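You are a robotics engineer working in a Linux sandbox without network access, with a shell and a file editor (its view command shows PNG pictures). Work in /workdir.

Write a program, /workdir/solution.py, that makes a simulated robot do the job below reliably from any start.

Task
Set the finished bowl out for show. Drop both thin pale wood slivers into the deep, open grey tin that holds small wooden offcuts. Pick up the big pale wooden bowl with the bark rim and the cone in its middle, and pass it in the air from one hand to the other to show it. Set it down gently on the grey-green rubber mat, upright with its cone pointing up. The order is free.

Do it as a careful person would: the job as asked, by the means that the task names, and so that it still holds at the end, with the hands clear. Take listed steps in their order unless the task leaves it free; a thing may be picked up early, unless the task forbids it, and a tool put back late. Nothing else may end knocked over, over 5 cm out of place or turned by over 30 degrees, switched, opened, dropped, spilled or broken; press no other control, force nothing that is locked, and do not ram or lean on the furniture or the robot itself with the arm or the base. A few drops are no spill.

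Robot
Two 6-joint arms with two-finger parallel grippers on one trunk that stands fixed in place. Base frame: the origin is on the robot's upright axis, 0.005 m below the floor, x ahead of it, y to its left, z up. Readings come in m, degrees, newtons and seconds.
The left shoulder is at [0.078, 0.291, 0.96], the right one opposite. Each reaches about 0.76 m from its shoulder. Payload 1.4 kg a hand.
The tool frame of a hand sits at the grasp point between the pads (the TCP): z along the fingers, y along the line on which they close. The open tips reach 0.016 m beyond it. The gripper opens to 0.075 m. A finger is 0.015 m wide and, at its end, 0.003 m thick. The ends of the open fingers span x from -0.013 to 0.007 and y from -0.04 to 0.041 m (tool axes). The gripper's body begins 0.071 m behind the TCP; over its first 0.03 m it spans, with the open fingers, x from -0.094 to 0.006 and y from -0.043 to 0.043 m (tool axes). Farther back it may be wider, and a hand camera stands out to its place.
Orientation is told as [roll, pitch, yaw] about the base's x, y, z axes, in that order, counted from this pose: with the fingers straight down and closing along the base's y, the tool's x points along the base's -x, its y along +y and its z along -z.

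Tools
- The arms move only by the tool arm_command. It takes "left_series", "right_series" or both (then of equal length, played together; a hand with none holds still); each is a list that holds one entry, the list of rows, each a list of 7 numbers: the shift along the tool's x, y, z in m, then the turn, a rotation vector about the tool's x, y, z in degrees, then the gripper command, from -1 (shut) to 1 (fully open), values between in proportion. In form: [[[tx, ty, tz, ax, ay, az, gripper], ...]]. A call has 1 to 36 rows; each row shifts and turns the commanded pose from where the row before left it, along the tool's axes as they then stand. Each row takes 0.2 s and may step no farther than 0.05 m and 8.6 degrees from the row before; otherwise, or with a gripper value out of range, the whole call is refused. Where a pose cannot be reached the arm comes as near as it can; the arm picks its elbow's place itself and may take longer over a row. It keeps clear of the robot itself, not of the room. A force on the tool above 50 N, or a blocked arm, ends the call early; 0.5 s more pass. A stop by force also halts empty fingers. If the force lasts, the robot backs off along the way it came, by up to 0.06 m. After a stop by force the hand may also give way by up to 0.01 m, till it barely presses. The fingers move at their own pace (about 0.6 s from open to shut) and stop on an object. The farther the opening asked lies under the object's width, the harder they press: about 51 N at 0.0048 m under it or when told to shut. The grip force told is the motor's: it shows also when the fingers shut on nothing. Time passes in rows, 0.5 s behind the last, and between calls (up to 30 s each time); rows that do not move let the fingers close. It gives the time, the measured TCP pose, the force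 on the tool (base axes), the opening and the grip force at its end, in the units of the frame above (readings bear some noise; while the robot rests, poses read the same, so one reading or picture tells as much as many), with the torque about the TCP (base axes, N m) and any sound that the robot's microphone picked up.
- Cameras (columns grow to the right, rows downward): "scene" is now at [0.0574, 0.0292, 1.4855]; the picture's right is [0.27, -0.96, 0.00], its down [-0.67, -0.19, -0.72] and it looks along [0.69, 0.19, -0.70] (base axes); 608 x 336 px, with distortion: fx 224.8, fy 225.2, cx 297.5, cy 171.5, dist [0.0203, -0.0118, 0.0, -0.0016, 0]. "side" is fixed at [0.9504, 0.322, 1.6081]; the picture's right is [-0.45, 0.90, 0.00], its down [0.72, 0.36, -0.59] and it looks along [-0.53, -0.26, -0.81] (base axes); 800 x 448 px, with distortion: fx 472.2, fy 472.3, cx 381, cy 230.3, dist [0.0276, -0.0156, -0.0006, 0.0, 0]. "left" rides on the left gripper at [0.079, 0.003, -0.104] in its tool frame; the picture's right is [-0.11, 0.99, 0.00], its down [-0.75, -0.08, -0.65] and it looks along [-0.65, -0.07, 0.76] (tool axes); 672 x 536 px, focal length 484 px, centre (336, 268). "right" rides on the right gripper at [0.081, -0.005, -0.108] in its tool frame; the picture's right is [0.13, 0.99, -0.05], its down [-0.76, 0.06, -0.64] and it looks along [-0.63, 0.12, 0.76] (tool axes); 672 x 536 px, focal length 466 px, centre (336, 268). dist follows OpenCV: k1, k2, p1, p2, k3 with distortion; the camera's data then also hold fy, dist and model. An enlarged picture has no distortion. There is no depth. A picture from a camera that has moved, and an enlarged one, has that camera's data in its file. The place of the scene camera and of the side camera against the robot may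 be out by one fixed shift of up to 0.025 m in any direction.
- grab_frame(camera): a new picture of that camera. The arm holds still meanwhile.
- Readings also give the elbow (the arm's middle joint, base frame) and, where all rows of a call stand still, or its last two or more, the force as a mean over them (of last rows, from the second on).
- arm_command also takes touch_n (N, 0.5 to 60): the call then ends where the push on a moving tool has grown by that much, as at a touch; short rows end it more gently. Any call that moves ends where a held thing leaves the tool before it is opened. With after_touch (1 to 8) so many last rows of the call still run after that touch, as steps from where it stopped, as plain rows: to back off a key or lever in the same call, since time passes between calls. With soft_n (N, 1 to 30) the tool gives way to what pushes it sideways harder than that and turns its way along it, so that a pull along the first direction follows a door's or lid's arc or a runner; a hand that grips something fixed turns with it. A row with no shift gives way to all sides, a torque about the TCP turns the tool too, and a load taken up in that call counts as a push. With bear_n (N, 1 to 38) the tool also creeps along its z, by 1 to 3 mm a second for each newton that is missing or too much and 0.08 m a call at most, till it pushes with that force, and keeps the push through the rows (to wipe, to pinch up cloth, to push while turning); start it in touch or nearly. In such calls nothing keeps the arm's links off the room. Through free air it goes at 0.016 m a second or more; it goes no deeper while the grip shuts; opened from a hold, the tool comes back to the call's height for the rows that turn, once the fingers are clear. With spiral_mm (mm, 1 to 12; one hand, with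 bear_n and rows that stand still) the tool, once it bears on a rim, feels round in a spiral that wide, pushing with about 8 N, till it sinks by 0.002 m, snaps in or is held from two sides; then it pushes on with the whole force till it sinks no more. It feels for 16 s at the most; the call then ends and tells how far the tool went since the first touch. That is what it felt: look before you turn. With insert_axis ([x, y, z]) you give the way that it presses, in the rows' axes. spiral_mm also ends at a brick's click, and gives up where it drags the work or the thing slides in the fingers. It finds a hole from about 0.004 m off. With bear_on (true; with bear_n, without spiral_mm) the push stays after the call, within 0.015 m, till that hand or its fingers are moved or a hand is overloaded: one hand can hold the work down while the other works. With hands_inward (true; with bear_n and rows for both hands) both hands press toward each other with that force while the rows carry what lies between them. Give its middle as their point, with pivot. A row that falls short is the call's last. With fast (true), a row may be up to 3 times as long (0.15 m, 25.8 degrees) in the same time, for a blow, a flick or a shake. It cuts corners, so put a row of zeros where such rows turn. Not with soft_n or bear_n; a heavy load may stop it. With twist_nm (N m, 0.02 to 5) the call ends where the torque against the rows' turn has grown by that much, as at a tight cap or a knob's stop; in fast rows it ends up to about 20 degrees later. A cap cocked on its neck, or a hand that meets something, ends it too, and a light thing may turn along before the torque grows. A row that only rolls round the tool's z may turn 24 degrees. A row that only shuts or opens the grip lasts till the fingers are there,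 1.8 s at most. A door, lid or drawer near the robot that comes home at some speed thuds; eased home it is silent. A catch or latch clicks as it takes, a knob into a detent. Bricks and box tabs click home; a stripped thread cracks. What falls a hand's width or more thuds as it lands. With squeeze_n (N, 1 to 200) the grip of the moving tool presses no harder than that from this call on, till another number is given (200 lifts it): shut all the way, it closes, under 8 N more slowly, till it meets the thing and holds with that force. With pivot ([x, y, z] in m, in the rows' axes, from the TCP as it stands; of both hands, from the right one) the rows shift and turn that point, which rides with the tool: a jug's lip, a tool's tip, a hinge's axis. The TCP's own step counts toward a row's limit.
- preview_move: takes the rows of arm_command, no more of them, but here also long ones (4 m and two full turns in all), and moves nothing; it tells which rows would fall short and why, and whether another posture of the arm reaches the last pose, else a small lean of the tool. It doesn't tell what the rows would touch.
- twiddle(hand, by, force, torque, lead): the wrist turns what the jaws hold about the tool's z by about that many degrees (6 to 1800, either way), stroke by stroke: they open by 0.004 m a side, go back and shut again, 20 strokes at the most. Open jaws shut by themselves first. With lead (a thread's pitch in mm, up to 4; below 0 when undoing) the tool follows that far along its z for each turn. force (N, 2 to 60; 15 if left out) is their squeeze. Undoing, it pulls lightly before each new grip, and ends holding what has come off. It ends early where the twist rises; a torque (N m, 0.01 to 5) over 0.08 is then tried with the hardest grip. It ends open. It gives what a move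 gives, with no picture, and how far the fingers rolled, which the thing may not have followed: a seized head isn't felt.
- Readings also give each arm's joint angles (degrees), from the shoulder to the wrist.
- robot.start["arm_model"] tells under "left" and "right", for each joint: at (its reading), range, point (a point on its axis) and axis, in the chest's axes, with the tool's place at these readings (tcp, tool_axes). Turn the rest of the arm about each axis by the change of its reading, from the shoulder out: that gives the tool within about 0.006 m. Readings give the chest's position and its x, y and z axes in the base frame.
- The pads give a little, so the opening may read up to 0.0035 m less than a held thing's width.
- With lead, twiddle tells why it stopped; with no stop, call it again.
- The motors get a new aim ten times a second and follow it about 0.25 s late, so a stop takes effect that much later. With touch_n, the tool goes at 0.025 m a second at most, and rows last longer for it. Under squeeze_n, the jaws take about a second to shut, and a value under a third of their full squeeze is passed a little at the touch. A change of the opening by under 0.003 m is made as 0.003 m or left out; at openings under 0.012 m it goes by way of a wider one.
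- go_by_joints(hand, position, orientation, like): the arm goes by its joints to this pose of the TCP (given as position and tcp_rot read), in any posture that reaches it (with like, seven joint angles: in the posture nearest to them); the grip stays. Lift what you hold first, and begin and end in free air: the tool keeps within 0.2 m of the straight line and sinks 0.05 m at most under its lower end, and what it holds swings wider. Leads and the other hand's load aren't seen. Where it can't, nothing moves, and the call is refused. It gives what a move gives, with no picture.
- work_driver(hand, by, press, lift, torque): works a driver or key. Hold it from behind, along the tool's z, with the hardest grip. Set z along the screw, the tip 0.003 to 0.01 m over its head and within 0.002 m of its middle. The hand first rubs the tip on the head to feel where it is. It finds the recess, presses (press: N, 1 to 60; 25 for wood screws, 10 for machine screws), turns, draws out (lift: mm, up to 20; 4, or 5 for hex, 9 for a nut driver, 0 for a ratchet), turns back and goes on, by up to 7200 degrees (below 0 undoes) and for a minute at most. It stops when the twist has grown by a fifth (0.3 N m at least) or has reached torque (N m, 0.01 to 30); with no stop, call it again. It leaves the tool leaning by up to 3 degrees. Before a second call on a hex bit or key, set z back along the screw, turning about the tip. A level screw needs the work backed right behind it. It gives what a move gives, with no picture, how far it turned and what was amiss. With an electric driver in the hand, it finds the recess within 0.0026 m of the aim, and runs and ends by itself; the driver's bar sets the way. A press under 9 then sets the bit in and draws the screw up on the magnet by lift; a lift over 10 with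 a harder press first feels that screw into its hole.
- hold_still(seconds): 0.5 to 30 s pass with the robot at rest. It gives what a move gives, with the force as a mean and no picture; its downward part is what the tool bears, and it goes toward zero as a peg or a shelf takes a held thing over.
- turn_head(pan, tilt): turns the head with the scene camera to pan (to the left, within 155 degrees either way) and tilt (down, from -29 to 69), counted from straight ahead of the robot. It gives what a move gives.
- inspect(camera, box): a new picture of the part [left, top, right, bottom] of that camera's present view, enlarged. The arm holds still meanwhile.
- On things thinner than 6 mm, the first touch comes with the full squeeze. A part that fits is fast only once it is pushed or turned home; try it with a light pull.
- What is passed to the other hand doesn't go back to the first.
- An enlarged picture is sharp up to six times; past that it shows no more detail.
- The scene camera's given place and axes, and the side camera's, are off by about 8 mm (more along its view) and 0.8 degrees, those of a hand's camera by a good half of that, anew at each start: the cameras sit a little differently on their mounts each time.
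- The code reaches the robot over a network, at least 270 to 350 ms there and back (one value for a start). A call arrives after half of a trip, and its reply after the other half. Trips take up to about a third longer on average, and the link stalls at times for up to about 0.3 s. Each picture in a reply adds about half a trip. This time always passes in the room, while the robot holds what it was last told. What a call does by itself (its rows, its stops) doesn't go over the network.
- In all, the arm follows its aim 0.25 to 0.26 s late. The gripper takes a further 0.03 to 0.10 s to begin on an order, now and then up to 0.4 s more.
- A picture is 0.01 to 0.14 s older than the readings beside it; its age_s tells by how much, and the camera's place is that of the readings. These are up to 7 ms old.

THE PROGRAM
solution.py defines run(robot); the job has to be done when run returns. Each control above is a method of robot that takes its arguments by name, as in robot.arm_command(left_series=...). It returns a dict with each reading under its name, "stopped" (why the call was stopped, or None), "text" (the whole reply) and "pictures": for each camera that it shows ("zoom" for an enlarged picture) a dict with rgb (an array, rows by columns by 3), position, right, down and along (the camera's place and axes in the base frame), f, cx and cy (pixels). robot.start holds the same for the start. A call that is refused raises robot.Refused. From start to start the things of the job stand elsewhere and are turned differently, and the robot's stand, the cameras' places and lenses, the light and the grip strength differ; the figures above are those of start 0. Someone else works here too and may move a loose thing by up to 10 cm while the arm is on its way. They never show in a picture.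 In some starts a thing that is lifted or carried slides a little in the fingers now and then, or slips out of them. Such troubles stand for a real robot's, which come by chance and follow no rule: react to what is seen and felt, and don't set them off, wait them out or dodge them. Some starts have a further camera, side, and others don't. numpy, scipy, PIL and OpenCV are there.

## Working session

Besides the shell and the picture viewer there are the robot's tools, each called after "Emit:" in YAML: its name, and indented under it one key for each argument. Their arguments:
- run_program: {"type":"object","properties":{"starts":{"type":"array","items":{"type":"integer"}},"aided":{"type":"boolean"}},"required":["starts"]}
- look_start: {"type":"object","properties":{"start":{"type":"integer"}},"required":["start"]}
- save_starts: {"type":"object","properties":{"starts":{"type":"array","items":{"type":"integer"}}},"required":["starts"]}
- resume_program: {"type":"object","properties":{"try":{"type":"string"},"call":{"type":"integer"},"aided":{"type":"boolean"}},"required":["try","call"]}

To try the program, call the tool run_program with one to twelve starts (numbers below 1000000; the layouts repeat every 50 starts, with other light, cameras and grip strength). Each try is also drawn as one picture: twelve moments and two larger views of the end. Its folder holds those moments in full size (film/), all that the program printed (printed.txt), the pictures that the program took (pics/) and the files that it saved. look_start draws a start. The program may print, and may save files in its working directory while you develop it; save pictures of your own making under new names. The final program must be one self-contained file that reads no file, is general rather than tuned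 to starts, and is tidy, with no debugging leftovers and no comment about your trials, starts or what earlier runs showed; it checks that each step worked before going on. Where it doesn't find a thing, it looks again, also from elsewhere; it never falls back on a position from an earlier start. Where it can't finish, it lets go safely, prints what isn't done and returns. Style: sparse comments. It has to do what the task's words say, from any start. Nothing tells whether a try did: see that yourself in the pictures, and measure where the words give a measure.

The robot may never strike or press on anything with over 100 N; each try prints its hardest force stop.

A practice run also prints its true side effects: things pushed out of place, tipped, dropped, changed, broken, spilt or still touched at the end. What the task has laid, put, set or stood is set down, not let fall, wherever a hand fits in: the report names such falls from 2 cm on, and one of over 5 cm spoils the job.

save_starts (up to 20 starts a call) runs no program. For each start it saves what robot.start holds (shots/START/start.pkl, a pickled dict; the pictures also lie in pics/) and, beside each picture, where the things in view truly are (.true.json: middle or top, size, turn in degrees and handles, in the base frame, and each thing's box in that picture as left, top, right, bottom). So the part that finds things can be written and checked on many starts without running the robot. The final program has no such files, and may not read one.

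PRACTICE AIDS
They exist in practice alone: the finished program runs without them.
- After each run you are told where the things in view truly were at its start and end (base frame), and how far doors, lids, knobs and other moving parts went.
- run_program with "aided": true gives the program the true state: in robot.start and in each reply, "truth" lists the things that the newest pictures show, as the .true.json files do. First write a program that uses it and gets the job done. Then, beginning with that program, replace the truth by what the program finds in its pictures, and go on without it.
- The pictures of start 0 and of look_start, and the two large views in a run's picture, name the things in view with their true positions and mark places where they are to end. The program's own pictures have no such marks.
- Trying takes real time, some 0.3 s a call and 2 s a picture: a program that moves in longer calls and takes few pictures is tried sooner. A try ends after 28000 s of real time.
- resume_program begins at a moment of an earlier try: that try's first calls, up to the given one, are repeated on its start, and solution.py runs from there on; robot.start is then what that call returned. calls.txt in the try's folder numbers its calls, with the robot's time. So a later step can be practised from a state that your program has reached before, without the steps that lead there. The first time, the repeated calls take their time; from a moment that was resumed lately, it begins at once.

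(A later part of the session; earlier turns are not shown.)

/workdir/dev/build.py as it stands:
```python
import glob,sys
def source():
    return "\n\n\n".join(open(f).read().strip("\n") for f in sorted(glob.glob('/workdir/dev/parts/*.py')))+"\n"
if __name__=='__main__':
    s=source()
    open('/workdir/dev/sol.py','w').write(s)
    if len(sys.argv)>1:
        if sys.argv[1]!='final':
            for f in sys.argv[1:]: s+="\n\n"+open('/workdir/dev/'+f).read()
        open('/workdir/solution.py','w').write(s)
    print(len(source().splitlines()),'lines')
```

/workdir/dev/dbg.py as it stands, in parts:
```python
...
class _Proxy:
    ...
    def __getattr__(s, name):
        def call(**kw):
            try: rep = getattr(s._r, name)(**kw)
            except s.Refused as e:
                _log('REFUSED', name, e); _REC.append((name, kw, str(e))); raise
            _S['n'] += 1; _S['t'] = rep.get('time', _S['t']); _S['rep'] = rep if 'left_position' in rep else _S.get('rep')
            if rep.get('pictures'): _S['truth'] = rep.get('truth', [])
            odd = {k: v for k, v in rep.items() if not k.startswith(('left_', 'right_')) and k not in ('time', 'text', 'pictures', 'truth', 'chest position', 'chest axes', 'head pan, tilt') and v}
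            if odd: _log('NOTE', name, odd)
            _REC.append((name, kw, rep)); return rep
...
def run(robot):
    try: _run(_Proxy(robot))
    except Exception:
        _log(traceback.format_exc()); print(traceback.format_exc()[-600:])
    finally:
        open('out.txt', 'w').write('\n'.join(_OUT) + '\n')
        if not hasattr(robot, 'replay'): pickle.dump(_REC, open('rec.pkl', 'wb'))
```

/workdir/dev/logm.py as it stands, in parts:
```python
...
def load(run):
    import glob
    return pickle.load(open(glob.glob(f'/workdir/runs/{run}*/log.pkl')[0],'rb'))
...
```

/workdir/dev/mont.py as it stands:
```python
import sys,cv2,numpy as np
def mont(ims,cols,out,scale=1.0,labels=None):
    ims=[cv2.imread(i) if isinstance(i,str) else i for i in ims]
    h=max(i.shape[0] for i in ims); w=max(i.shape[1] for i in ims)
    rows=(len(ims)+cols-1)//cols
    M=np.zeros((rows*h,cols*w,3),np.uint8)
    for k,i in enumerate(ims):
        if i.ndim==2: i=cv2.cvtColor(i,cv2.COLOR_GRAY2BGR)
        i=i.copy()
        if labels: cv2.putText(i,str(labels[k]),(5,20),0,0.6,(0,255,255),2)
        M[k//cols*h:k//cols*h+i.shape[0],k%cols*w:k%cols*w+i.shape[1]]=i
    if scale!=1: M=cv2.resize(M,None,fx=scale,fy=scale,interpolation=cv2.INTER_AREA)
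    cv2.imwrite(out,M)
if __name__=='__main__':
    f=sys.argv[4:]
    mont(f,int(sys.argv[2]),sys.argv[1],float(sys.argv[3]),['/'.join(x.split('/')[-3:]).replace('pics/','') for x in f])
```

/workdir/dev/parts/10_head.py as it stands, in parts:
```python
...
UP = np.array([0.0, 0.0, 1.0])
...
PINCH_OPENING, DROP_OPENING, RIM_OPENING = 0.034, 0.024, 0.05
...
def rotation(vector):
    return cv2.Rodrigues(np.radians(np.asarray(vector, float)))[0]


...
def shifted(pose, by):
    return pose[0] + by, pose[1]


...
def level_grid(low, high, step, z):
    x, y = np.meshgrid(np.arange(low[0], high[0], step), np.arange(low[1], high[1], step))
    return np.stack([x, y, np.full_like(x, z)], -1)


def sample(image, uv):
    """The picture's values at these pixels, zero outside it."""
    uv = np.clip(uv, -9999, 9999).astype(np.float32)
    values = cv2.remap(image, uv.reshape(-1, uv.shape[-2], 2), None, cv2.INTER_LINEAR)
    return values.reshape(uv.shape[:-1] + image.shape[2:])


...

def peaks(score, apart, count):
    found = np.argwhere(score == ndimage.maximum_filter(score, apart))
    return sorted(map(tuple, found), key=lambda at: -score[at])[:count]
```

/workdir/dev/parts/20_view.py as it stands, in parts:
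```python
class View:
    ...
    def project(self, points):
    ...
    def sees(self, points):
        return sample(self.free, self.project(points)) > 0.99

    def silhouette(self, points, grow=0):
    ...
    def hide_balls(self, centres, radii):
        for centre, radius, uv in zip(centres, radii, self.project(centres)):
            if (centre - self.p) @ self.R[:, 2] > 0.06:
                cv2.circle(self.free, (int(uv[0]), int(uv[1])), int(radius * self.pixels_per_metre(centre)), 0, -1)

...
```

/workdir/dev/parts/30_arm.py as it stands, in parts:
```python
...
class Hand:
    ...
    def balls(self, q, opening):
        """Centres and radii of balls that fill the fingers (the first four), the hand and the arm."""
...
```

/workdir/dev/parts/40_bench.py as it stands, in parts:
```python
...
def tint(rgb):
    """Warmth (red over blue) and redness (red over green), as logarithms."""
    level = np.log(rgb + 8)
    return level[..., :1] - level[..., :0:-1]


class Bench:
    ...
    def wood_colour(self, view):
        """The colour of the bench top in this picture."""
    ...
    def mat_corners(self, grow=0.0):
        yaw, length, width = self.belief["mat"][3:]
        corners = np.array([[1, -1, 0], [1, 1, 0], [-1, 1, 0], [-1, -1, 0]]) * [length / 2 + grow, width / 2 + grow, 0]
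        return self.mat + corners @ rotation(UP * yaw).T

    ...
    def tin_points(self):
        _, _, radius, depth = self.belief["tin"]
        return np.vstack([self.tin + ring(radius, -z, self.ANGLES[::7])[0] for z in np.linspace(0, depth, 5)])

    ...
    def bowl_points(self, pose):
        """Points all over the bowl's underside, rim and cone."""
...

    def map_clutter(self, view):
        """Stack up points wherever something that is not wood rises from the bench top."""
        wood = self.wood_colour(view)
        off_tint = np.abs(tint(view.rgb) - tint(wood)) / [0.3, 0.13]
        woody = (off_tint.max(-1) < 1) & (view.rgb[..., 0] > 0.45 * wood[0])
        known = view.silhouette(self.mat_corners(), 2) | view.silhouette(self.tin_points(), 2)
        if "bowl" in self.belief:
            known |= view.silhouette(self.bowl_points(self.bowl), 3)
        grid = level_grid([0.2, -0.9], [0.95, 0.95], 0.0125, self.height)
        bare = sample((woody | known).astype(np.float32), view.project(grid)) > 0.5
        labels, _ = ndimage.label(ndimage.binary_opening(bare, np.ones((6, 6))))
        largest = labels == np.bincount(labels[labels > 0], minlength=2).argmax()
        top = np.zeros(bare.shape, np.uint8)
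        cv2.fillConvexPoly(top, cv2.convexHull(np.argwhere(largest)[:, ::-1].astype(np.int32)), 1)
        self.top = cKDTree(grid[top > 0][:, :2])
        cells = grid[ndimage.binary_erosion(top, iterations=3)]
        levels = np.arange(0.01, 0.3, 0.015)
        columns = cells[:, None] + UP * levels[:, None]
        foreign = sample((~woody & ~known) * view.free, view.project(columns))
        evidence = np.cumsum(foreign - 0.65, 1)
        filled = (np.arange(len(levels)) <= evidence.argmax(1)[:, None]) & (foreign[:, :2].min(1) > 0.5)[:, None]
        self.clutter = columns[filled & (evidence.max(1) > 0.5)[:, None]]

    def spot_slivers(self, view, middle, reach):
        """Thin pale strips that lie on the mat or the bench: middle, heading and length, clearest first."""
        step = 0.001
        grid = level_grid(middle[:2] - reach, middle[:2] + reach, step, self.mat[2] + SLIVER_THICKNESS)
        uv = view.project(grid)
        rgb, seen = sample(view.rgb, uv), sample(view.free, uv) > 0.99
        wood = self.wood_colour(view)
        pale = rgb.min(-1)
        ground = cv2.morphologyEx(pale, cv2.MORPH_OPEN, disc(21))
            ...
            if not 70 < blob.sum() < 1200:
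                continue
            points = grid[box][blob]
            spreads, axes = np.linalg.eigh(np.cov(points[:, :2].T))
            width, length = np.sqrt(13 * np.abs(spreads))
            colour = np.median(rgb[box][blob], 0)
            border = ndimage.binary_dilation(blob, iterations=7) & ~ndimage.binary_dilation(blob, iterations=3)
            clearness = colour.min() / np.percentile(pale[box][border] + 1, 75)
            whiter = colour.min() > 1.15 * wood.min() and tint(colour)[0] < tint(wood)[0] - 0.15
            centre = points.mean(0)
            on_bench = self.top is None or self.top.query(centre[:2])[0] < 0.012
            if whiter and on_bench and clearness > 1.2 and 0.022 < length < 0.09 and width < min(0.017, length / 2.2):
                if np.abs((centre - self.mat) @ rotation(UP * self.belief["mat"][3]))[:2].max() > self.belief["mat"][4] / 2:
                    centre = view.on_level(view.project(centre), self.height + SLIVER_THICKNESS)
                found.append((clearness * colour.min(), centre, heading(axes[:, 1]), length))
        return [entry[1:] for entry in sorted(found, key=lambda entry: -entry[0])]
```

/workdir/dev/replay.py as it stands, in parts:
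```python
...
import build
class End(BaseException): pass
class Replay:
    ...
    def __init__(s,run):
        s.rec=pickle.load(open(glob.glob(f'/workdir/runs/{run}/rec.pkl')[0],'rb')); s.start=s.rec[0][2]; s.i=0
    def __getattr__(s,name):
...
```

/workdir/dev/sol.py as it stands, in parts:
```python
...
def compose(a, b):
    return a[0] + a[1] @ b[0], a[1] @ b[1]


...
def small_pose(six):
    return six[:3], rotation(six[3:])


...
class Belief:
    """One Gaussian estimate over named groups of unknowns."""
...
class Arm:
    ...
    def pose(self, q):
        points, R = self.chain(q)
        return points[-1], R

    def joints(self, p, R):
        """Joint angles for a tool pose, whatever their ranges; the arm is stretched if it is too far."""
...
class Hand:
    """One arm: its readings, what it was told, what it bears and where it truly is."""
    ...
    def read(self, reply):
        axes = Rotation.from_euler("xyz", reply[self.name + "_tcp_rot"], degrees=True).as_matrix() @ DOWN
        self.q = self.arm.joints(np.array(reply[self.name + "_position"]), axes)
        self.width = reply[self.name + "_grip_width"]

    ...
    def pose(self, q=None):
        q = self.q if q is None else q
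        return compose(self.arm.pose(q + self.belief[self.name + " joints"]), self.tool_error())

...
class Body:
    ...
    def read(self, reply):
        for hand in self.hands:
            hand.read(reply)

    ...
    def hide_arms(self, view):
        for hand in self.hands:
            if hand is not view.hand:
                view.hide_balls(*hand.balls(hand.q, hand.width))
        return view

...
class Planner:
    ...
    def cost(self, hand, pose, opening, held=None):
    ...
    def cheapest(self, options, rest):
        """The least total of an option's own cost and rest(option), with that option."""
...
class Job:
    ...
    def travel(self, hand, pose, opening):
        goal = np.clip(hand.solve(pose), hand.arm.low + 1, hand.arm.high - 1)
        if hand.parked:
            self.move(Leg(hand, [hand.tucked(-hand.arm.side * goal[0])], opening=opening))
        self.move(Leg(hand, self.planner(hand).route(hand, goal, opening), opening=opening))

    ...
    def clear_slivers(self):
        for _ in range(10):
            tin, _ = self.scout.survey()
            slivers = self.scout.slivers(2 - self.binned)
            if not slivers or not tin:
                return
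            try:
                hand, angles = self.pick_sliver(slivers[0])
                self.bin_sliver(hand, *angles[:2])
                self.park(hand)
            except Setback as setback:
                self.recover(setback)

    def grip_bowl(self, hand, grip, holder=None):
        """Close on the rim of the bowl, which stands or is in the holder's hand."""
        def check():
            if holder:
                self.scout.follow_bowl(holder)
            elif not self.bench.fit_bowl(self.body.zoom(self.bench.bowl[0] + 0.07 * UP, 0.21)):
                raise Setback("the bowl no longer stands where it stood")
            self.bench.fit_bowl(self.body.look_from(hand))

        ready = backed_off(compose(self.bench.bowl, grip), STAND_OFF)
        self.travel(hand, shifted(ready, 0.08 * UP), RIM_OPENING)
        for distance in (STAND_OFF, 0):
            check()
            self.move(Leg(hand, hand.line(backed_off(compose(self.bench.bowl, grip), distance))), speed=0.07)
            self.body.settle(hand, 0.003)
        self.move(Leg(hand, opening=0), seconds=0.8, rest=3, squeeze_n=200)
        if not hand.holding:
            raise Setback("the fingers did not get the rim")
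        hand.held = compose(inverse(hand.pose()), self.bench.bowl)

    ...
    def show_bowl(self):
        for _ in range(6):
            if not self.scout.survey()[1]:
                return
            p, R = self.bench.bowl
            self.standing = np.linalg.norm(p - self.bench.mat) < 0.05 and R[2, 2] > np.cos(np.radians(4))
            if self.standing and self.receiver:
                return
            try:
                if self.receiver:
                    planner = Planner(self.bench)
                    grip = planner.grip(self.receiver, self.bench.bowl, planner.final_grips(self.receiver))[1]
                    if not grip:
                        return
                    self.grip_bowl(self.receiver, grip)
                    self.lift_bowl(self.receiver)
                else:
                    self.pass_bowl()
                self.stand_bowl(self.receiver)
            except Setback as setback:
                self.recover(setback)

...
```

Emit:
run_program:
  starts: [0]
  aided: true

```text
start 0: the program ran to its end; ended at 558 s after 306 calls; force stops 0; side effects: volcano bowl was dragged, not carried; picture: runs/009_start0/film.png
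truly, at the start (base frame, m): wood sliver middle [0.492, 0.045, 0.769], turned 2.0 degrees; scrap tin middle [0.556, -0.194, 0.789], turned -117.0 degrees; wood sliver middle [0.492, -0.04, 0.769], turned 2.0 degrees; volcano bowl middle [0.521, 0.315, 0.82], turned -83.0 degrees; rubber mat top [0.52, 0.007, 0.767], turned 0.0 degrees; rubber mat middle [0.52, 0.007, 0.765], turned 2.0 degrees; parted off stub middle [0.545, -0.178, 0.78], turned -117.0 degrees; parted off stub middle [0.547, -0.211, 0.777], turned -117.0 degrees; parted off stub middle [0.575, -0.193, 0.777], turned -117.0 degrees
truly, at the end (base frame, m): wood sliver middle [0.492, 0.045, 0.769], turned 2.0 degrees; scrap tin middle [0.556, -0.194, 0.789], turned -117.0 degrees; wood sliver middle [0.492, -0.04, 0.769], turned 2.0 degrees; volcano bowl middle [0.561, 0.356, 0.82], turned -82.0 degrees; rubber mat top [0.52, 0.007, 0.767], turned 0.0 degrees
truly, parts that move: bench cupboard door turns from 0 (shut) to 100 (open) degrees: 0 at the start, 0 to 0 on the way, 0 at the end; top drawer slides from 0 (shut) to 341 (open) mm: 0 at the start, 0 to 0 on the way, 0 at the end; second drawer slides from 0 (shut) to 341 (open) mm: 0 at the start, 0 to 0 on the way, 0 at the end
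Starting this step over: the sliver no longer lies where it lay.
Starting this step over: the sliver no longer lies where it lay.
Starting this step over: the sliver no longer lies where it lay.
Starting this step over: the sliver no longer lies where it lay.
Starting this step over: the sliver no longer lies where it lay.
Starting this step over: the sliver no longer lies where it lay.
Starting this step over: the sliver no longer lies where it lay.
Starting this step over: the sliver no longer lies where it lay.
Starting this step over: the sliver no longer lies where it lay.
Starting this step over: the sliver no longer lies where it lay.
Starting this step over: the bowl no longer stands where it stood.
Starting this step over: the bowl no longer stands where it stood.
Starting this step over: the bowl no longer stands where it stood.
Starting this step over: the bowl no longer stands where it stood.
Starting this step over: the bowl no longer stands where it stood.
Starting this step over: the bowl no longer stands where it stood.
0 None False
```

```bash
cd /workdir/runs/009_start0; head -60 out.txt | cut -c1-200; grep -n "show_bowl" out.txt; sed -n "$(grep -n show_bowl out.txt | cut -d: -f1),+28p" out.txt | cut -c1-200; ls o0[0-2]*
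```

```text
  0     0 take_bearings ()
  0     0   clear_view ()
  1     5     NOTE arm_command {"left joints allow a turn about the tool's z of": [130.0, -130.0], "right joints allow a turn about the tool's z of": [130.0, -130.0]}
  1     5     mv l [149 490 1072] e [1 -0 2] [0.3 0.2 -0.3] q [-65 -20 100 78 90 0] w75.0/0 F [1 0 1] 
  1     5     mv r [148 -490 1071] e [-1 -0 0] [-0.1 0.0 0.3] q [-65 -20 100 78 90 -0] w75.0/0 F [-0 1 -1] 
  4     7   fit mat scene 1.00 err [-21 -1 36]
  4     7   look_from_hands ([0.499 0.006 0.803])
  5    13     NOTE arm_command {"left joints allow a turn about the tool's z of": [120.0, -120.0], "right joints allow a turn about the tool's z of": [120.0, -120.0]}
  5    13     mv l [273 158 1038] e [-3 3 -2] [0.2 0.3 -0.0] q [34 -9 99 72 90 -0] w75.0/0 F [-3 1 -2] 
  5    13     mv r [272 -155 1038] e [-1 -3 -2] [-0.1 0.4 -0.1] q [34 -9 99 71 90 -0] w75.0/0 F [-2 -2 -3] 
  8    20     NOTE arm_command {"left joints allow a turn about the tool's z of": [130.0, -130.0], "right joints allow a turn about the tool's z of": [130.0, -130.0]}
  8    20     mv l [149 490 1070] e [-0 0 -0] [0.0 0.1 0.2] q [-65 -20 100 78 90 0] w75.0/0 F [2 2 3] 
  8    20     mv r [150 -492 1069] e [1 -2 -1] [-0.1 0.3 0.3] q [-65 -20 100 78 90 -0] w75.0/0 F [1 0 1] 
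  8    20   fit mat left 1.00 err [10 -3 -8]
  8    20   fit mat right 1.00 err [3 1 1]
  8    20 clear_slivers ()
  8    20   survey ()
 11    20     fit bowl scene 0.93 [524 318 0][0.0 0.0 0.0] true [521 315 -1] tilt 0 yaw -83.0
 12    20     fit mat scene 1.00 err [3 1 1]
 14    20     fit tin scene 0.93 err [7 -1]
 17    20   slivers scene [('[494 -39 771]', -179, 33, '[2 1 2]'), ('[493 46 771]', -179, 51, '[1 1 2]')]
 17    20   pick_sliver (([0.494 -0.039 0.771],-179,0.0325))
 17    20     pinch -> (2.95,(-159,-10,0)) 0.1s
 17    20     release -> (12.7,(-44.5,60,0)) 0.0s
 17    20     pinch -> (0.452,(1.43,15,0)) 0.0s
 17    20     release -> (0.0475,(11.8,20,0)) 0.0s
 17    20     travel (right,([0.480 -0.040 0.875],R(z1,x-179)),0.034)
 18    30       NOTE arm_command {"right joints allow a turn about the tool's z of": [130.0, -130.0]}
 18    30       mv r [238 -193 1071] e [1 1 -1] [-0.1 0.3 -0.3] q [32 -20 100 78 90 0] w34.1/0 F [0 -0 -1] 
 19    33       NOTE arm_command {"right joints allow a turn about the tool's z of": [90.0, -150.0]}
 19    33       mv r [479 -40 877] e [-1 -1 1] [0.3 0.1 0.4] q [32 51 55 61 96 28] w34.1/0 F [-7 -4 -1] 
 20    33     fit mat right 1.00 err [0 1 4]
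 20    33     slivers right [('[490 -39 775]', -179, 32, '[-2 1 6]')]
 21    36     NOTE arm_command {"right joints allow a turn about the tool's z of": [90.0, -150.0]}
 21    36     mv r [491 -38 828] e [2 1 7] [0.6 -0.4 0.0] q [31 54 60 51 96 28] w34.1/0 F [-1 0 1] 
 22    38     NOTE arm_command {"right joints allow a turn about the tool's z of": [90.0, -150.0]}
 22    38     mv r [489 -40 821] e [0 -0 -0] [-0.0 -0.2 -0.0] q [31 54 61 50 97 28] w34.1/0 F [-0 -0 2] 
 23    38     fit mat right 1.00 err [0 1 4]
 23    38     slivers right [('[489 -39 775]', -179, 32, '[-3 1 6]')]
 24    41     NOTE arm_command {"right joints allow a turn about the tool's z of": [90.0, -150.0]}
 24    41     mv r [488 -39 798] e [0 -0 1] [-0.1 -0.1 -0.1] q [31 56 64 46 97 28] w34.1/0 F [-2 -1 2] 
 25    41     fit mat right 1.02 err [-0 1 4]
 25    41     slivers right []
 25    41   recover (the sliver no longer lies where it lay)
 26    44     NOTE arm_command {"right joints allow a turn about the tool's z of": [90.0, -150.0]}
 26    44     mv r [488 -39 798] e [0 -0 1] [-0.1 -0.1 -0.1] q [31 56 64 46 97 28] w34.1/0 F [-0 -1 2] 
 26    44     withdraw (right)
 27    47       NOTE arm_command {"right joints allow a turn about the tool's z of": [90.0, -150.0]}
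 27    47       mv r [468 -44 851] e [-2 -4 -14] [-0.9 1.4 0.1] q [32 49 63 55 97 29] w34.1/0 F [1 0 -3] 
 27    47       park (right)
 28    53         NOTE arm_command {"right joints allow a turn about the tool's z of": [130.0, -130.0]}
 28    53         mv r [147 -489 1073] e [-0 -1 0] [0.2 0.3 0.0] q [-65 -20 100 78 90 -0] w34.1/0 F [1 1 -2] 
 28    53   survey ()
 31    53     fit bowl scene 0.95 [522 315 -0][0.0 0.1 -0.1] true [521 315 -3] tilt 0 yaw -83.0
 32    53     fit mat scene 1.00 err [-0 1 4]
 34    53     fit tin scene 0.94 err [2 1]
 37    53   slivers scene [('[490 -39 775]', -179, 32, '[-2 1 6]'), ('[490 46 775]', -179, 51, '[-2 1 6]')]
 37    53   pick_sliver (([0.490 -0.039 0.775],-179,0.032))
 37    53     pinch -> (2.74,(-159,-10,0)) 0.1s
 37    53     release -> (10.8,(-44.7,55,0)) 0.0s
417:228   393 show_bowl ()
228   393 show_bowl ()
228   393   survey ()
231   393     fit bowl scene 0.95 [522 315 0][0.0 -0.1 -0.2] true [521 315 -3] tilt 0 yaw -83.0
232   393     fit mat scene 1.00 err [-0 1 3]
234   393     fit tin scene 0.95 err [2 -0]
235   393   pass_bowl ()
235   393     final_grips -> list72 2.7s
235   393     handover -> (33.8,(([-0.064 0.110 0.067],R(z-60,x-150)),([0.520 0.084 0.839],R(z0,x-15)))) 0.4s
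235   393     grip_bowl (left,([-0.064 0.110 0.067],R(z-60,x-150)))
235   393       travel (left,([0.427 0.480 0.944],R(z-60,x-150)),0.05)
236   402         NOTE arm_command {"left joints allow a turn about the tool's z of": [130.0, -130.0]}
236   402         mv l [208 445 1071] e [0 1 -2] [-0.3 0.1 0.0] q [-45 -20 100 78 90 -0] w50.0/0 F [-1 1 -1] 
237   406         NOTE arm_command {"left joints allow a turn about the tool's z of": [90.0, -150.0]}
237   406         mv l [454 509 925] e [-1 2 5] [0.8 0.3 0.1] q [-45 61 43 88 33 -26] w50.0/0 F [-4 -6 -0] 
238   406       fit bowl scene FAILED [522 315 0][0.0 -0.1 -0.2] true [561 356 -3] tilt 0 yaw -82.0
238   406   recover (the bowl no longer stands where it stood)
239   409     NOTE arm_command {"left joints allow a turn about the tool's z of": [90.0, -150.0]}
239   409     mv l [454 509 925] e [-1 2 5] [0.8 0.3 0.1] q [-45 61 43 88 33 -26] w50.0/0 F [-5 -5 -0] 
239   409     withdraw (left)
240   412       NOTE arm_command {"left joints allow a turn about the tool's z of": [80.0, 0.0]}
240   412       mv l [452 593 889] e [42 48 -63] [13.7 -11.7 0.1] q [-51 73 23 88 33 -39] w50.0/0 F [-0 0 -1] 
240   412       park (left)
241   416         NOTE arm_command {"left joints allow a turn about the tool's z of": [130.0, -130.0]}
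241   416         mv l [151 488 1074] e [2 1 1] [-0.1 0.1 -0.3] q [-64 -19 99 78 90 0] w50.0/0 F [1 -1 1] 
241   416   survey ()
244   416     fit bowl scene 0.95 [563 356 0][0.1 -0.3 0.4] true [561 356 -3] tilt 0 yaw -82.0
245   416     fit mat scene 1.00 err [-0 0 3]
247   416     fit tin scene 0.95 err [2 -0]
248   416   pass_bowl ()
o004_001_mat.jpg
o008_002_mat.jpg
o008_003_mat.jpg
o011_004_bowl.jpg
o012_005_mat.jpg
o014_006_tin.jpg
o015_007_clutter.jpg
o017_008_slivers.jpg
o020_009_mat.jpg
o020_010_slivers.jpg
o023_011_mat.jpg
o023_012_slivers.jpg
o025_013_mat.jpg
o025_014_slivers.jpg
```

```bash
cd /workdir/runs/009_start0; python ../../dev/mont.py /tmp/m.png 3 0.8 o015_007* o023_012* o025_014* o238* o25*FAIL* ; sed -n "$(( $(grep -n show_bowl out.txt | cut -d: -f1)+28)),+12p" out.txt | cut -c1-200 | grep -v NOTE
```

```text
248   416   pass_bowl ()
248   416     final_grips -> list72 2.8s
248   416     handover -> (8.02,(([-0.060 -0.104 0.063],R(z60,x150)),([0.440 0.007 0.840],R(z0,x-75)))) 0.3s
248   416     grip_bowl (left,([-0.060 -0.104 0.063],R(z60,x150)))
248   416       travel (left,([0.473 0.198 0.940],R(z60,x150)),0.05)
249   428         mv l [233 189 1072] e [1 3 -0] [-0.3 0.1 0.1] q [32 -20 100 78 89 -1] w50.0/0 F [-0 1 -2] 
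250   432         mv l [470 199 944] e [-2 1 4] [-0.8 0.1 -0.1] q [33 48 66 74 152 12] w50.0/0 F [-3 2 1] 
251   432       fit bowl scene FAILED [563 356 0][0.1 -0.3 0.4] true [561 356 -3] tilt 0 yaw -82.0
251   432   recover (the bowl no longer stands where it stood)
252   434     mv l [470 199 943] e [-3 1 4] [-0.8 0.1 -0.1] q [33 48 66 74 152 12] w50.0/0 F [-3 3 1] 
```

View /tmp/m.png

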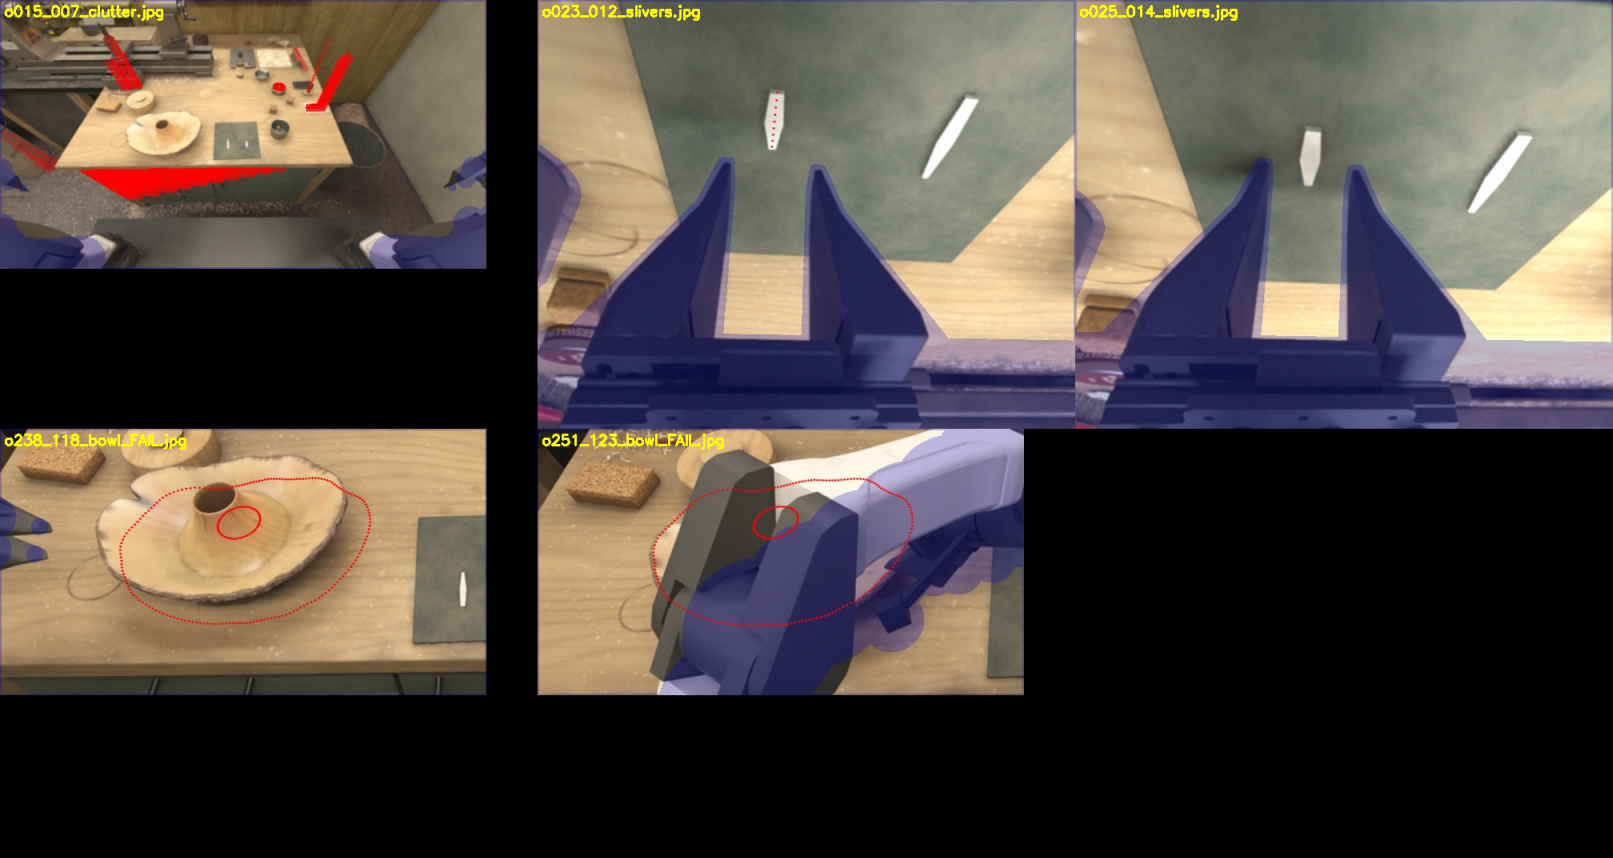

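```bash
cd /workdir/dev; cat > fr.py <<'E'
import sys,numpy as np,pickle,glob
np.set_printoptions(suppress=True,precision=2,linewidth=200)
from sol import *
def data(run):
    rec=pickle.load(open(glob.glob(f'/workdir/runs/{run}/rec.pkl')[0],'rb')); st=rec[0][2]; B=Belief()
    H={n:Hand(n,st,B) for n in('left','right')}; told={n:H[n].arm.pose(H[n].q) for n in H}; S={n:np.zeros(6) for n in H}; out=[]
    for i,(name,kw,rep) in enumerate(rec):
        if name!='arm_command': continue
        for n,h in H.items():
            if n+'_series' not in kw: continue
            for row in kw[n+'_series'][0]:
                q0=h.arm.joints(*told[n]); told[n]=compose(told[n],small_pose(np.array(row[:6]))); q1=h.arm.joints(*told[n]); S[n]=np.clip(S[n]+(q1-q0)/1.0,-1,1)
            h.read(rep); out.append((i,n,S[n].copy(),q1-h.q,h.q.copy()))
    return out
if __name__=='__main__':
    for i,n,s,e,q in data(sys.argv[1]):
        if i<29 or 235<i<256: print(i,n[0],np.round(s,1),e,np.round(q))
E
python fr.py 009_start0
```

```text
Traceback (most recent call last):
  File "/workdir/dev/fr.py", line 16, in <module>
    for i,n,s,e,q in data(sys.argv[1]):
                     ~~~~^^^^^^^^^^^^^
  File "/workdir/dev/fr.py", line 5, in data
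    rec=pickle.load(open(glob.glob(f'/workdir/runs/{run}/rec.pkl')[0],'rb')); st=rec[0][2]; B=Belief()
                         ~~~~~~~~~~~~~~~~~~~~~~~~~~~~~~~~~~~~~~~~~^^^
IndexError: list index out of range
```

```bash
cd /workdir/runs/009_start0; ls | grep -v "^o[0-9]"; du -sh . pics; ls pics | head -5; ls pics | wc -l; ls o*.jpg | wc -l; ls -la ../008_start1/log.pkl; cat printed.txt | tail -3
```

```text
calls.txt
film
film.png
out.txt
pics
printed.txt
solution.py
68M	.
000_left.json
000_left.png
000_right.json
000_right.png
000_scene.json
352
143
-rw-r--r-- 1 agent agent 18827190 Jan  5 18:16 ../008_start1/log.pkl
Starting this step over: the bowl no longer stands where it stood.
Starting this step over: the bowl no longer stands where it stood.
0 None False
```

```bash
cd /workdir/runs/009_start0; ls pics/*.png | sed -n '5,16p;$p' | tr '\n' ' '; cat pics/$(ls pics | grep zoom.json | head -1) | tr -d ' \n' | cut -c1-600; grep -c -E "grab|inspect" calls.txt; ls pics/*.png | wc -l
```

```text
pics/004_scene.png pics/005_zoom.png pics/008_left.png pics/009_right.png pics/012_scene.png pics/013_zoom.png pics/014_zoom.png pics/015_zoom.png pics/016_scene.png pics/017_zoom.png pics/018_scene.png pics/019_scene.png pics/338_zoom.png {"position":[0.0465,0.0001,1.4667],"right":[0.0004,-1.0,0.0],"down":[-0.8184,-0.0003,-0.5746],"along":[0.5746,0.0002,-0.8184],"f":915.0,"cx":313.9,"cy":135.9,"age_s":0.037}
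172
176
```

```bash
cd /workdir/dev; cat > ed.py <<'E'
def sub(part,old,new,count=1):
    import glob
    p=glob.glob(f'/workdir/dev/parts/*{part}*.py') or [f'/workdir/dev/{part}.py']
    s=open(p[0]).read(); assert s.count(old)>=1,('missing',old[:60]); assert count==0 or s.count(old)==count,('many',old[:60])
    open(p[0],'w').write(s.replace(old,new))
def between(part,a,b,new):
    import glob
    p=glob.glob(f'/workdir/dev/parts/*{part}*.py')[0]
    s=open(p).read(); i=s.index(a); j=s.index(b,i+1) if b else len(s)
    open(p,'w').write(s[:i]+new+s[j:])
E
python - <<'E'
from ed import *
sub('dbg',"if not k.startswith(('left_', 'right_')) and","if not k.startswith(('left_', 'right_')) and 'joints allow' not in k and")
sub('dbg',"pickle.dump(_REC, open('rec.pkl', 'wb'))","pickle.dump([(n, k, r if isinstance(r, str) else {**r, 'pictures': {c: {**p, 'rgb': None} for c, p in r['pictures'].items()}}) for n, k, r in _REC], open('rec.pkl', 'wb'))")
sub('replay',"s.rec=pickle.load(open(glob.glob(f'/workdir/runs/{run}/rec.pkl')[0],'rb')); s.start","s.rec=load(run); s.start")
sub('replay',"class End(",'''def load(run,upto=10**9):
    import cv2
    d=sorted(glob.glob(f'/workdir/runs/{run}/rec.pkl'))[-1][:-7]; rec=pickle.load(open(d+'rec.pkl','rb'))[:upto]
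    files=iter(sorted((f for f in glob.glob(d+'pics/*.png') if '/000_' not in f[len(d):]),key=lambda f:int(os.path.basename(f).split('_')[0])))
    for i,(n,k,r) in enumerate(rec):
        if isinstance(r,str): continue
        for c,p in r['pictures'].items(): p['rgb']=cv2.imread(d+f'pics/000_{c}.png' if i==0 else next(files))[...,::-1].copy()
    return rec
class End(''')
between('bench','    def map_clutter(','    def spot_slivers(','''    def find_top(self, view, bare):
        """Points all over the bench top: the oblong that best covers the bare wood."""
        best = 0, None
        for yaw in range(-24, 25, 2):
            grid = level_grid([0.1, -1.1], [0.9, 1.1], 0.0125, self.height) @ rotation(UP * yaw).T
            gain = (sample(bare.astype(np.float32), view.project(grid)) - 0.5) * view.sees(grid)
            rows = slice(len(grid) * 2 // 5, len(grid) * 2 // 3)
            for _ in range(2):
                columns = best_run(gain[rows].sum(0))
                rows = best_run(gain[:, columns].sum(1))
            best = max(best, (gain[rows, columns].sum(), grid[rows, columns]), key=lambda entry: entry[0])
        return best[1]

    def map_clutter(self, view):
        """Stack up points wherever something that is not wood rises from the bench top."""
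        wood = self.wood_colour(view)
        off_tint = np.abs(tint(view.rgb) - tint(wood)) / [0.3, 0.13]
        woody = (off_tint.max(-1) < 1) & (view.rgb[..., 0] > 0.45 * wood[0])
        woody |= view.silhouette(self.mat_corners(), 2)
        if "tin" in self.belief:
            woody |= view.silhouette(self.tin_points(), 2)
        if "bowl" in self.belief:
            woody |= view.silhouette(self.bowl_points(self.bowl), 3)
        top = self.find_top(view, woody)
        self.top = cKDTree(top[..., :2].reshape(-1, 2))
        levels = np.arange(0.01, 0.3, 0.015)
        columns = top[2:-2, 3:].reshape(-1, 1, 3) + UP * levels[:, None]
        foreign = sample(~woody * view.free, view.project(columns))
        evidence = np.cumsum(foreign - 0.65, 1)
        filled = (np.arange(len(levels)) <= evidence.argmax(1)[:, None]) & (foreign[:, :2].min(1) > 0.5)[:, None]
        self.clutter = columns[filled & (evidence.max(1) > 0.5)[:, None]]

''')
sub('head','def peaks(','''def best_run(gains):
    """The stretch with the greatest sum."""
    total = np.cumsum(np.append(0, gains))
    end = (total - np.minimum.accumulate(total)).argmax()
    return slice(total[:end + 1].argmin(), end)


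def peaks(''')
sub('bench',"whiter = colour.min() > 1.15 * wood.min() and tint","whiter = tint")
sub('body',"                view.hide_balls(*hand.balls(hand.q, hand.width))\n","                centres, radii = hand.balls(hand.q, hand.width)\n                view.hide_balls(centres, 1.3 * radii)\n")
sub('job',"""        self.travel(hand, shifted(ready, 0.08 * UP), RIM_OPENING)
""","""        options = [((0.08 - up) * 50, shifted(ready, up * UP)) for up in (0, 0.02, 0.04, 0.06, 0.08)]
        planner = self.planner(hand)
        self.travel(hand, planner.cheapest(options, lambda pose: planner.cost(hand, pose, RIM_OPENING))[1] or ready, RIM_OPENING)
""")
sub('job',"for _ in range(10):","for _ in range(5):")
sub('job',"for _ in range(6):","for _ in range(4):")
E
python build.py dbg.py
```

```text
1442 lines
```

Emit:
run_program:
  starts: [0]
  aided: true

```text
start 0: the program ran to its end; ended at 296 s after 162 calls; force stops 0; side effects: none; picture: runs/010_start0/film.png
truly, at the start (base frame, m): wood sliver middle [0.492, 0.045, 0.769], turned 2.0 degrees; scrap tin middle [0.556, -0.194, 0.789], turned -117.0 degrees; wood sliver middle [0.492, -0.04, 0.769], turned 2.0 degrees; volcano bowl middle [0.521, 0.315, 0.82], turned -83.0 degrees; rubber mat top [0.52, 0.007, 0.767], turned 0.0 degrees; rubber mat middle [0.52, 0.007, 0.765], turned 2.0 degrees; parted off stub middle [0.545, -0.178, 0.78], turned -117.0 degrees; parted off stub middle [0.547, -0.211, 0.777], turned -117.0 degrees; parted off stub middle [0.575, -0.193, 0.777], turned -117.0 degrees
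truly, at the end (base frame, m): wood sliver middle [0.548, -0.196, 0.771], turned -31.0 degrees; scrap tin middle [0.556, -0.194, 0.789], turned -117.0 degrees; wood sliver middle [0.562, -0.182, 0.768], turned 59.0 degrees; volcano bowl middle [0.522, 0.015, 0.825], turned -113.0 degrees; rubber mat top [0.526, 0.021, 0.767], turned -1.0 degrees
truly, parts that move: bench cupboard door turns from 0 (shut) to 100 (open) degrees: 0 at the start, 0 to 0 on the way, 0 at the end; top drawer slides from 0 (shut) to 341 (open) mm: 0 at the start, 0 to 0 on the way, 0 at the end; second drawer slides from 0 (shut) to 341 (open) mm: 0 at the start, 0 to 0 on the way, 0 at the end
Starting this step over: a move was cut short: stopped in row 6 (right hand): the held thing left the tool; the commanded pose is now the measured one.
2 <<run_path>.Hand object at 0x7f9c41299090> True
```

```bash
cd /workdir/runs/010_start0; sed -n "$(grep -n pick_sliver out.txt | head -1 | cut -d: -f1),+38p" out.txt | cut -c1-170 | tail -28; echo ...; sed -n "$(grep -n pass_bowl out.txt | head -1| cut -d: -f1),\$p" out.txt | cut -c1-170 | sed 's/  */ /g'
```

```text
 22    38     mv r [485 -39 819] e [-2 0 -1] [-0.1 0.2 -0.2] q [32 49 71 42 99 28] w34.1/0 F [-3 -2 2] 
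 23    40     mv r [487 -41 818] e [-1 -1 -3] [-0.1 0.2 0.2] q [32 50 71 41 99 28] w34.1/0 F [-3 -1 1] 
 24    42     mv r [489 -39 820] e [2 0 -0] [0.0 -0.1 0.3] q [32 50 70 42 99 28] w34.1/0 F [-4 -3 0] 
 25    42     fit mat right 1.00 err [0 1 4]
 25    42     slivers right [('[490 -40 775]', -179, 33, '[-2 0 6]')]
 26    44     mv r [490 -37 801] e [3 2 4] [0.0 -0.1 0.4] q [32 52 71 39 99 28] w34.1/0 F [-0 1 1] 
 27    46     mv r [486 -40 795] e [-1 -0 -2] [-0.3 0.2 0.1] q [32 52 73 37 99 28] w34.1/0 F [0 1 1] 
 28    48     mv r [487 -40 794] e [-0 -1 -3] [-0.2 0.2 -0.0] q [32 52 73 37 99 28] w34.1/0 F [1 1 1] 
 29    50     mv r [487 -40 794] e [-0 -1 -2] [-0.2 0.2 -0.0] q [32 52 73 37 99 28] w34.1/0 F [-1 -1 -0] 
 30    50     fit mat right 1.00 err [-0 1 4]
 30    50     slivers right [('[490 -39 775]', -179, 33, '[-2 1 6]')]
 31    53     mv r [489 -38 788] e [3 1 9] [0.4 -0.4 -0.3] q [32 52 74 35 99 28] w34.1/0 F [1 1 4] 
 32    57     mv r [490 -40 788] e [4 -0 9] [0.0 -0.9 -0.3] q [32 52 74 35 100 28] w7.8/35 F [-1 -0 3] 
 33    60     mv r [485 -43 819] e [-2 -4 -12] [-0.8 0.8 -0.2] q [32 50 71 42 99 28] w7.7/35 F [1 0 -3] 
 33    60   bin_sliver (right,1.43,20)
 33    60     release -> (0.00786,(12.1,20,0)) 0.0s
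 33    60     travel (right,([0.556 -0.194 0.879],R(z12,x-168)),0)
 34    63       mv r [555 -194 878] e [-1 -0 -1] [-0.1 0.2 -0.5] q [12 47 62 50 89 -1] w7.7/36 F [-6 -0 -1] 
 34    63     reach_into_tin (right,R(z12,x-168))
 35    63       fit tin right 0.85 err [1 1]
 36    66       mv r [555 -193 858] e [0 1 6] [0.0 -0.3 -0.3] q [12 47 66 46 89 -1] w7.7/35 F [-3 -0 2] 
 37    68       mv r [556 -194 853] e [1 0 1] [0.1 -0.3 0.1] q [12 48 67 45 89 -2] w7.7/35 F [-2 -0 1] 
 38    68       fit tin right 0.91 err [1 0]
 39    70       mv r [556 -194 821] e [2 0 3] [0.2 -0.0 0.0] q [12 50 70 40 89 -2] w7.7/35 F [0 1 2] 
 40    73     mv r [556 -194 819] e [2 0 1] [0.2 0.0 0.3] q [12 50 70 39 89 -2] w23.8/0 F [2 0 1] 
 41    75     mv r [553 -195 865] e [-2 -1 -14] [-0.2 1.1 0.4] q [12 48 63 49 89 -2] w23.8/0 F [2 1 -0] 
 41    75   park (right)
 42    81     mv r [149 -489 1071] e [2 -1 -1] [-0.2 -0.0 0.4] q [-65 -20 100 78 90 -0] w23.8/0 F [1 1 0] 
...
115 186 pass_bowl ()
115 186 final_grips -> list72 0.3s
115 186 handover -> (1.32,(([-0.094 0.054 0.057],R(z-30,x-120)),([0.522 0.085 0.840],R(z0,x-15)))) 0.9s
115 186 grip_bowl (left,([-0.094 0.054 0.057],R(z-30,x-120)))
115 186 travel (left,([0.371 0.393 0.934],R(z-31,x-120)),0.05)
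116 199 mv l [207 448 1072] e [0 1 -2] [-0.2 0.2 0.2] q [-44 -20 100 78 90 0] w50.0/0 F [0 3 -1] 
117 203 mv l [372 398 934] e [0 5 -0] [1.0 0.2 0.4] q [-45 8 130 17 32 32] w50.0/0 F [-0 1 2] 
118 203 fit bowl scene 0.96 [519 305 -2][-0.5 0.2 -0.3] true [521 315 -4] tilt 0 yaw -83.0
119 203 fit bowl left 0.94 [519 308 -3][-0.2 0.3 -0.1] true [521 315 -3] tilt 0 yaw -83.0
120 207 mv l [373 395 854] e [1 1 1] [0.2 -0.5 0.1] q [-45 21 137 -5 32 33] w50.0/0 F [0 -1 2] 
121 207 fit bowl scene 0.96 [519 308 -3][-0.3 0.3 -0.0] true [521 315 -3] tilt 0 yaw -83.0
122 207 fit bowl left 0.75 [520 309 -4][-0.1 0.2 0.1] true [521 315 -2] tilt 0 yaw -83.0
123 210 mv l [422 363 818] e [-3 0 -0] [-0.5 0.3 -0.0] q [-35 32 137 -29 38 49] w50.0/0 F [-3 -1 2] 
124 212 mv l [427 365 820] e [2 2 2] [0.1 -0.5 -0.1] q [-35 33 136 -29 38 49] w50.0/0 F [-1 -2 1] 
125 216 mv l [426 366 817] e [1 3 -2] [1.0 0.1 0.3] q [-35 33 137 -29 39 48] w10.2/46 F [-2 -1 1] 
125 216 lift_bowl (left)
125 216 carry (left,([0.520 0.309 0.801],R(z0,x0)))
126 219 mv l [421 365 841] e [-5 -0 -15] [0.1 3.0 0.9] q [-35 25 136 -19 41 48] w10.2/47 F [-1 0 -9] W5.0/6.8
127 219 fit bowl scene 0.94 [513 310 15][-1.8 2.6 1.9] true [517 318 16] tilt 3 yaw -81.0
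127 219 carry (left,([0.520 0.309 0.801],R(z0,x0)))
128 223 mv l [426 365 853] e [-1 1 -7] [-0.1 1.0 0.7] q [-34 23 136 -18 41 47] w10.2/46 F [-0 0 -8] W6.9/7.1
129 223 fit bowl scene 0.93 [518 312 28][-0.0 1.0 1.4] true [521 319 29] tilt 1 yaw -81.0
129 223 carry (left,([0.522 0.085 0.840],R(z0,x-15)))
130 228 mv l [444 165 888] e [-4 3 -10] [0.2 1.8 0.4] q [-1 17 136 -23 53 64] w10.1/51 F [-1 0 -10] W6.9/7.4
131 228 fit bowl scene 0.90 [522 84 64][1.1 0.6 -14.5] true [535 92 53] tilt 2 yaw -96.0
131 228 grip_bowl (right,([-0.022 -0.127 0.067],R(z80,x170)),left)
131 228 travel (right,([0.444 -0.092 1.006],R(z66,x156)),0.05)
132 232 mv r [269 -273 1071] e [1 -0 -1] [0.1 0.4 -0.1] q [8 -20 100 78 90 -0] w49.8/0 F [0 -2 -0] 
133 236 mv r [446 -93 1010] e [2 -1 4] [-0.6 -0.7 -0.5] q [9 11 112 8 41 56] w49.8/0 F [-0 0 1] 
134 236 fit bowl scene 0.89 [522 84 64][1.2 0.4 -14.2] true [535 92 53] tilt 2 yaw -96.0
135 236 fit bowl right 0.81 [525 85 61][1.4 0.4 -13.8] true [535 92 52] tilt 2 yaw -96.0
136 241 mv r [451 -91 928] e [2 1 5] [-0.3 -0.4 -0.3] q [9 22 120 -10 40 55] w49.8/0 F [0 1 2] 
137 242 mv r [450 -92 921] e [0 -0 -1] [0.1 -0.2 -0.0] q [8 23 120 -11 40 55] w49.8/0 F [0 0 2] 
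138 242 fit bowl scene 0.87 [524 85 63][1.3 0.5 -13.9] true [535 92 52] tilt 2 yaw -96.0
139 242 fit bowl right 1.00 [526 86 61][2.1 0.2 -12.7] true [535 92 52] tilt 2 yaw -96.0
140 246 mv r [473 -39 886] e [-3 -3 -3] [0.2 0.4 0.3] q [15 35 113 -21 43 61] w49.8/0 F [-3 -1 1] 
141 248 mv r [477 -35 889] e [0 0 -0] [-0.1 -0.3 0.0] q [15 35 112 -20 44 61] w49.8/0 F [-3 -1 0] 
142 252 mv r [478 -36 887] e [2 -0 -2] [-1.0 -1.2 0.2] q [15 35 112 -20 44 60] w10.1/48 F [-2 -1 0] 
143 255 mv l [445 166 887] e [-4 3 -12] [0.7 2.0 0.5] q [-1 17 136 -22 54 63] w10.1/51 F [1 -0 -3] W0.0/0.9
143 255 mv r [479 -36 890] e [2 -0 1] [-0.6 -1.6 0.3] q [15 34 112 -20 44 60] w10.1/48 F [-9 -2 -4] W6.9/7.1
143 255 release_bowl (left)
144 258 mv l [447 165 890] e [-2 3 -9] [0.6 1.1 0.6] q [-1 16 136 -23 54 64] w49.2/0 F [-0 0 -3] 
144 258 withdraw (left)
145 261 mv l [410 207 930] e [5 2 -3] [0.3 0.2 0.5] q [-9 3 140 -10 47 56] w49.2/0 F [4 -0 -1] 
145 261 park (left)
146 267 mv l [147 485 1067] e [0 -1 -2] [0.0 0.3 0.1] q [-65 -20 101 78 90 0] w49.2/0 F [-1 -2 -3] 
147 267 fit bowl scene 0.90 [531 87 58][2.3 1.7 -13.3] true [536 92 52] tilt 3 yaw -96.0
147 267 stand_bowl (right)
147 267 carry (right,([0.520 0.012 0.815],R(z0,x-30)))
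148 270 mv r [435 -88 877] e [0 0 -10] [-0.7 1.6 0.2] q [13 21 138 -37 58 68] w10.1/48 F [4 0 -10] W6.9/7.8
149 270 fit bowl scene 0.93 [522 11 34][-1.0 1.4 -29.6] true [524 19 31] tilt 1 yaw -112.0
149 270 set_down (right,([0.520 0.012 0.770],R(z0,x-30)))
149 270 carry (right,([0.520 0.012 0.784],R(z0,x-30)))
150 274 mv r [433 -88 860] e [2 -0 2] [-0.4 -0.1 0.1] q [13 26 140 -45 58 69] w10.2/48 F [1 0 -4] W6.9/7.5
151 274 fit bowl scene 0.95 [525 11 21][-0.3 -0.4 -29.7] true [525 18 19] tilt 1 yaw -113.0
152 280 mv r [428 -89 841] e [-2 -2 -3] [-0.5 0.7 -0.1] q [13 29 141 -48 58 69] w10.1/48 F [-2 -2 3] W0.0/0.5
152 280 release_bowl (right)
153 283 mv r [430 -88 843] e [0 -1 -1] [-0.3 -0.2 0.1] q [13 29 141 -49 58 69] w49.1/0 F [-2 -1 1] 
153 283 withdraw (right)
154 286 mv r [392 -134 875] e [4 0 -1] [-0.2 -0.1 -0.3] q [6 14 151 -41 52 64] w49.1/0 F [3 1 -3] 
154 286 park (right)
155 292 mv r [148 -491 1071] e [-1 -1 0] [-0.2 -0.0 0.3] q [-65 -20 100 78 90 -1] w49.1/0 F [2 -2 0] 
155 292 survey ()
158 292 fit bowl scene 0.95 [523 8 2][-0.4 0.0 -29.8] true [522 15 2] tilt 0 yaw -113.0
159 292 fit mat scene 1.00 err [-6 -9 3]
161 292 fit tin scene 0.92 err [-1 -8]
```

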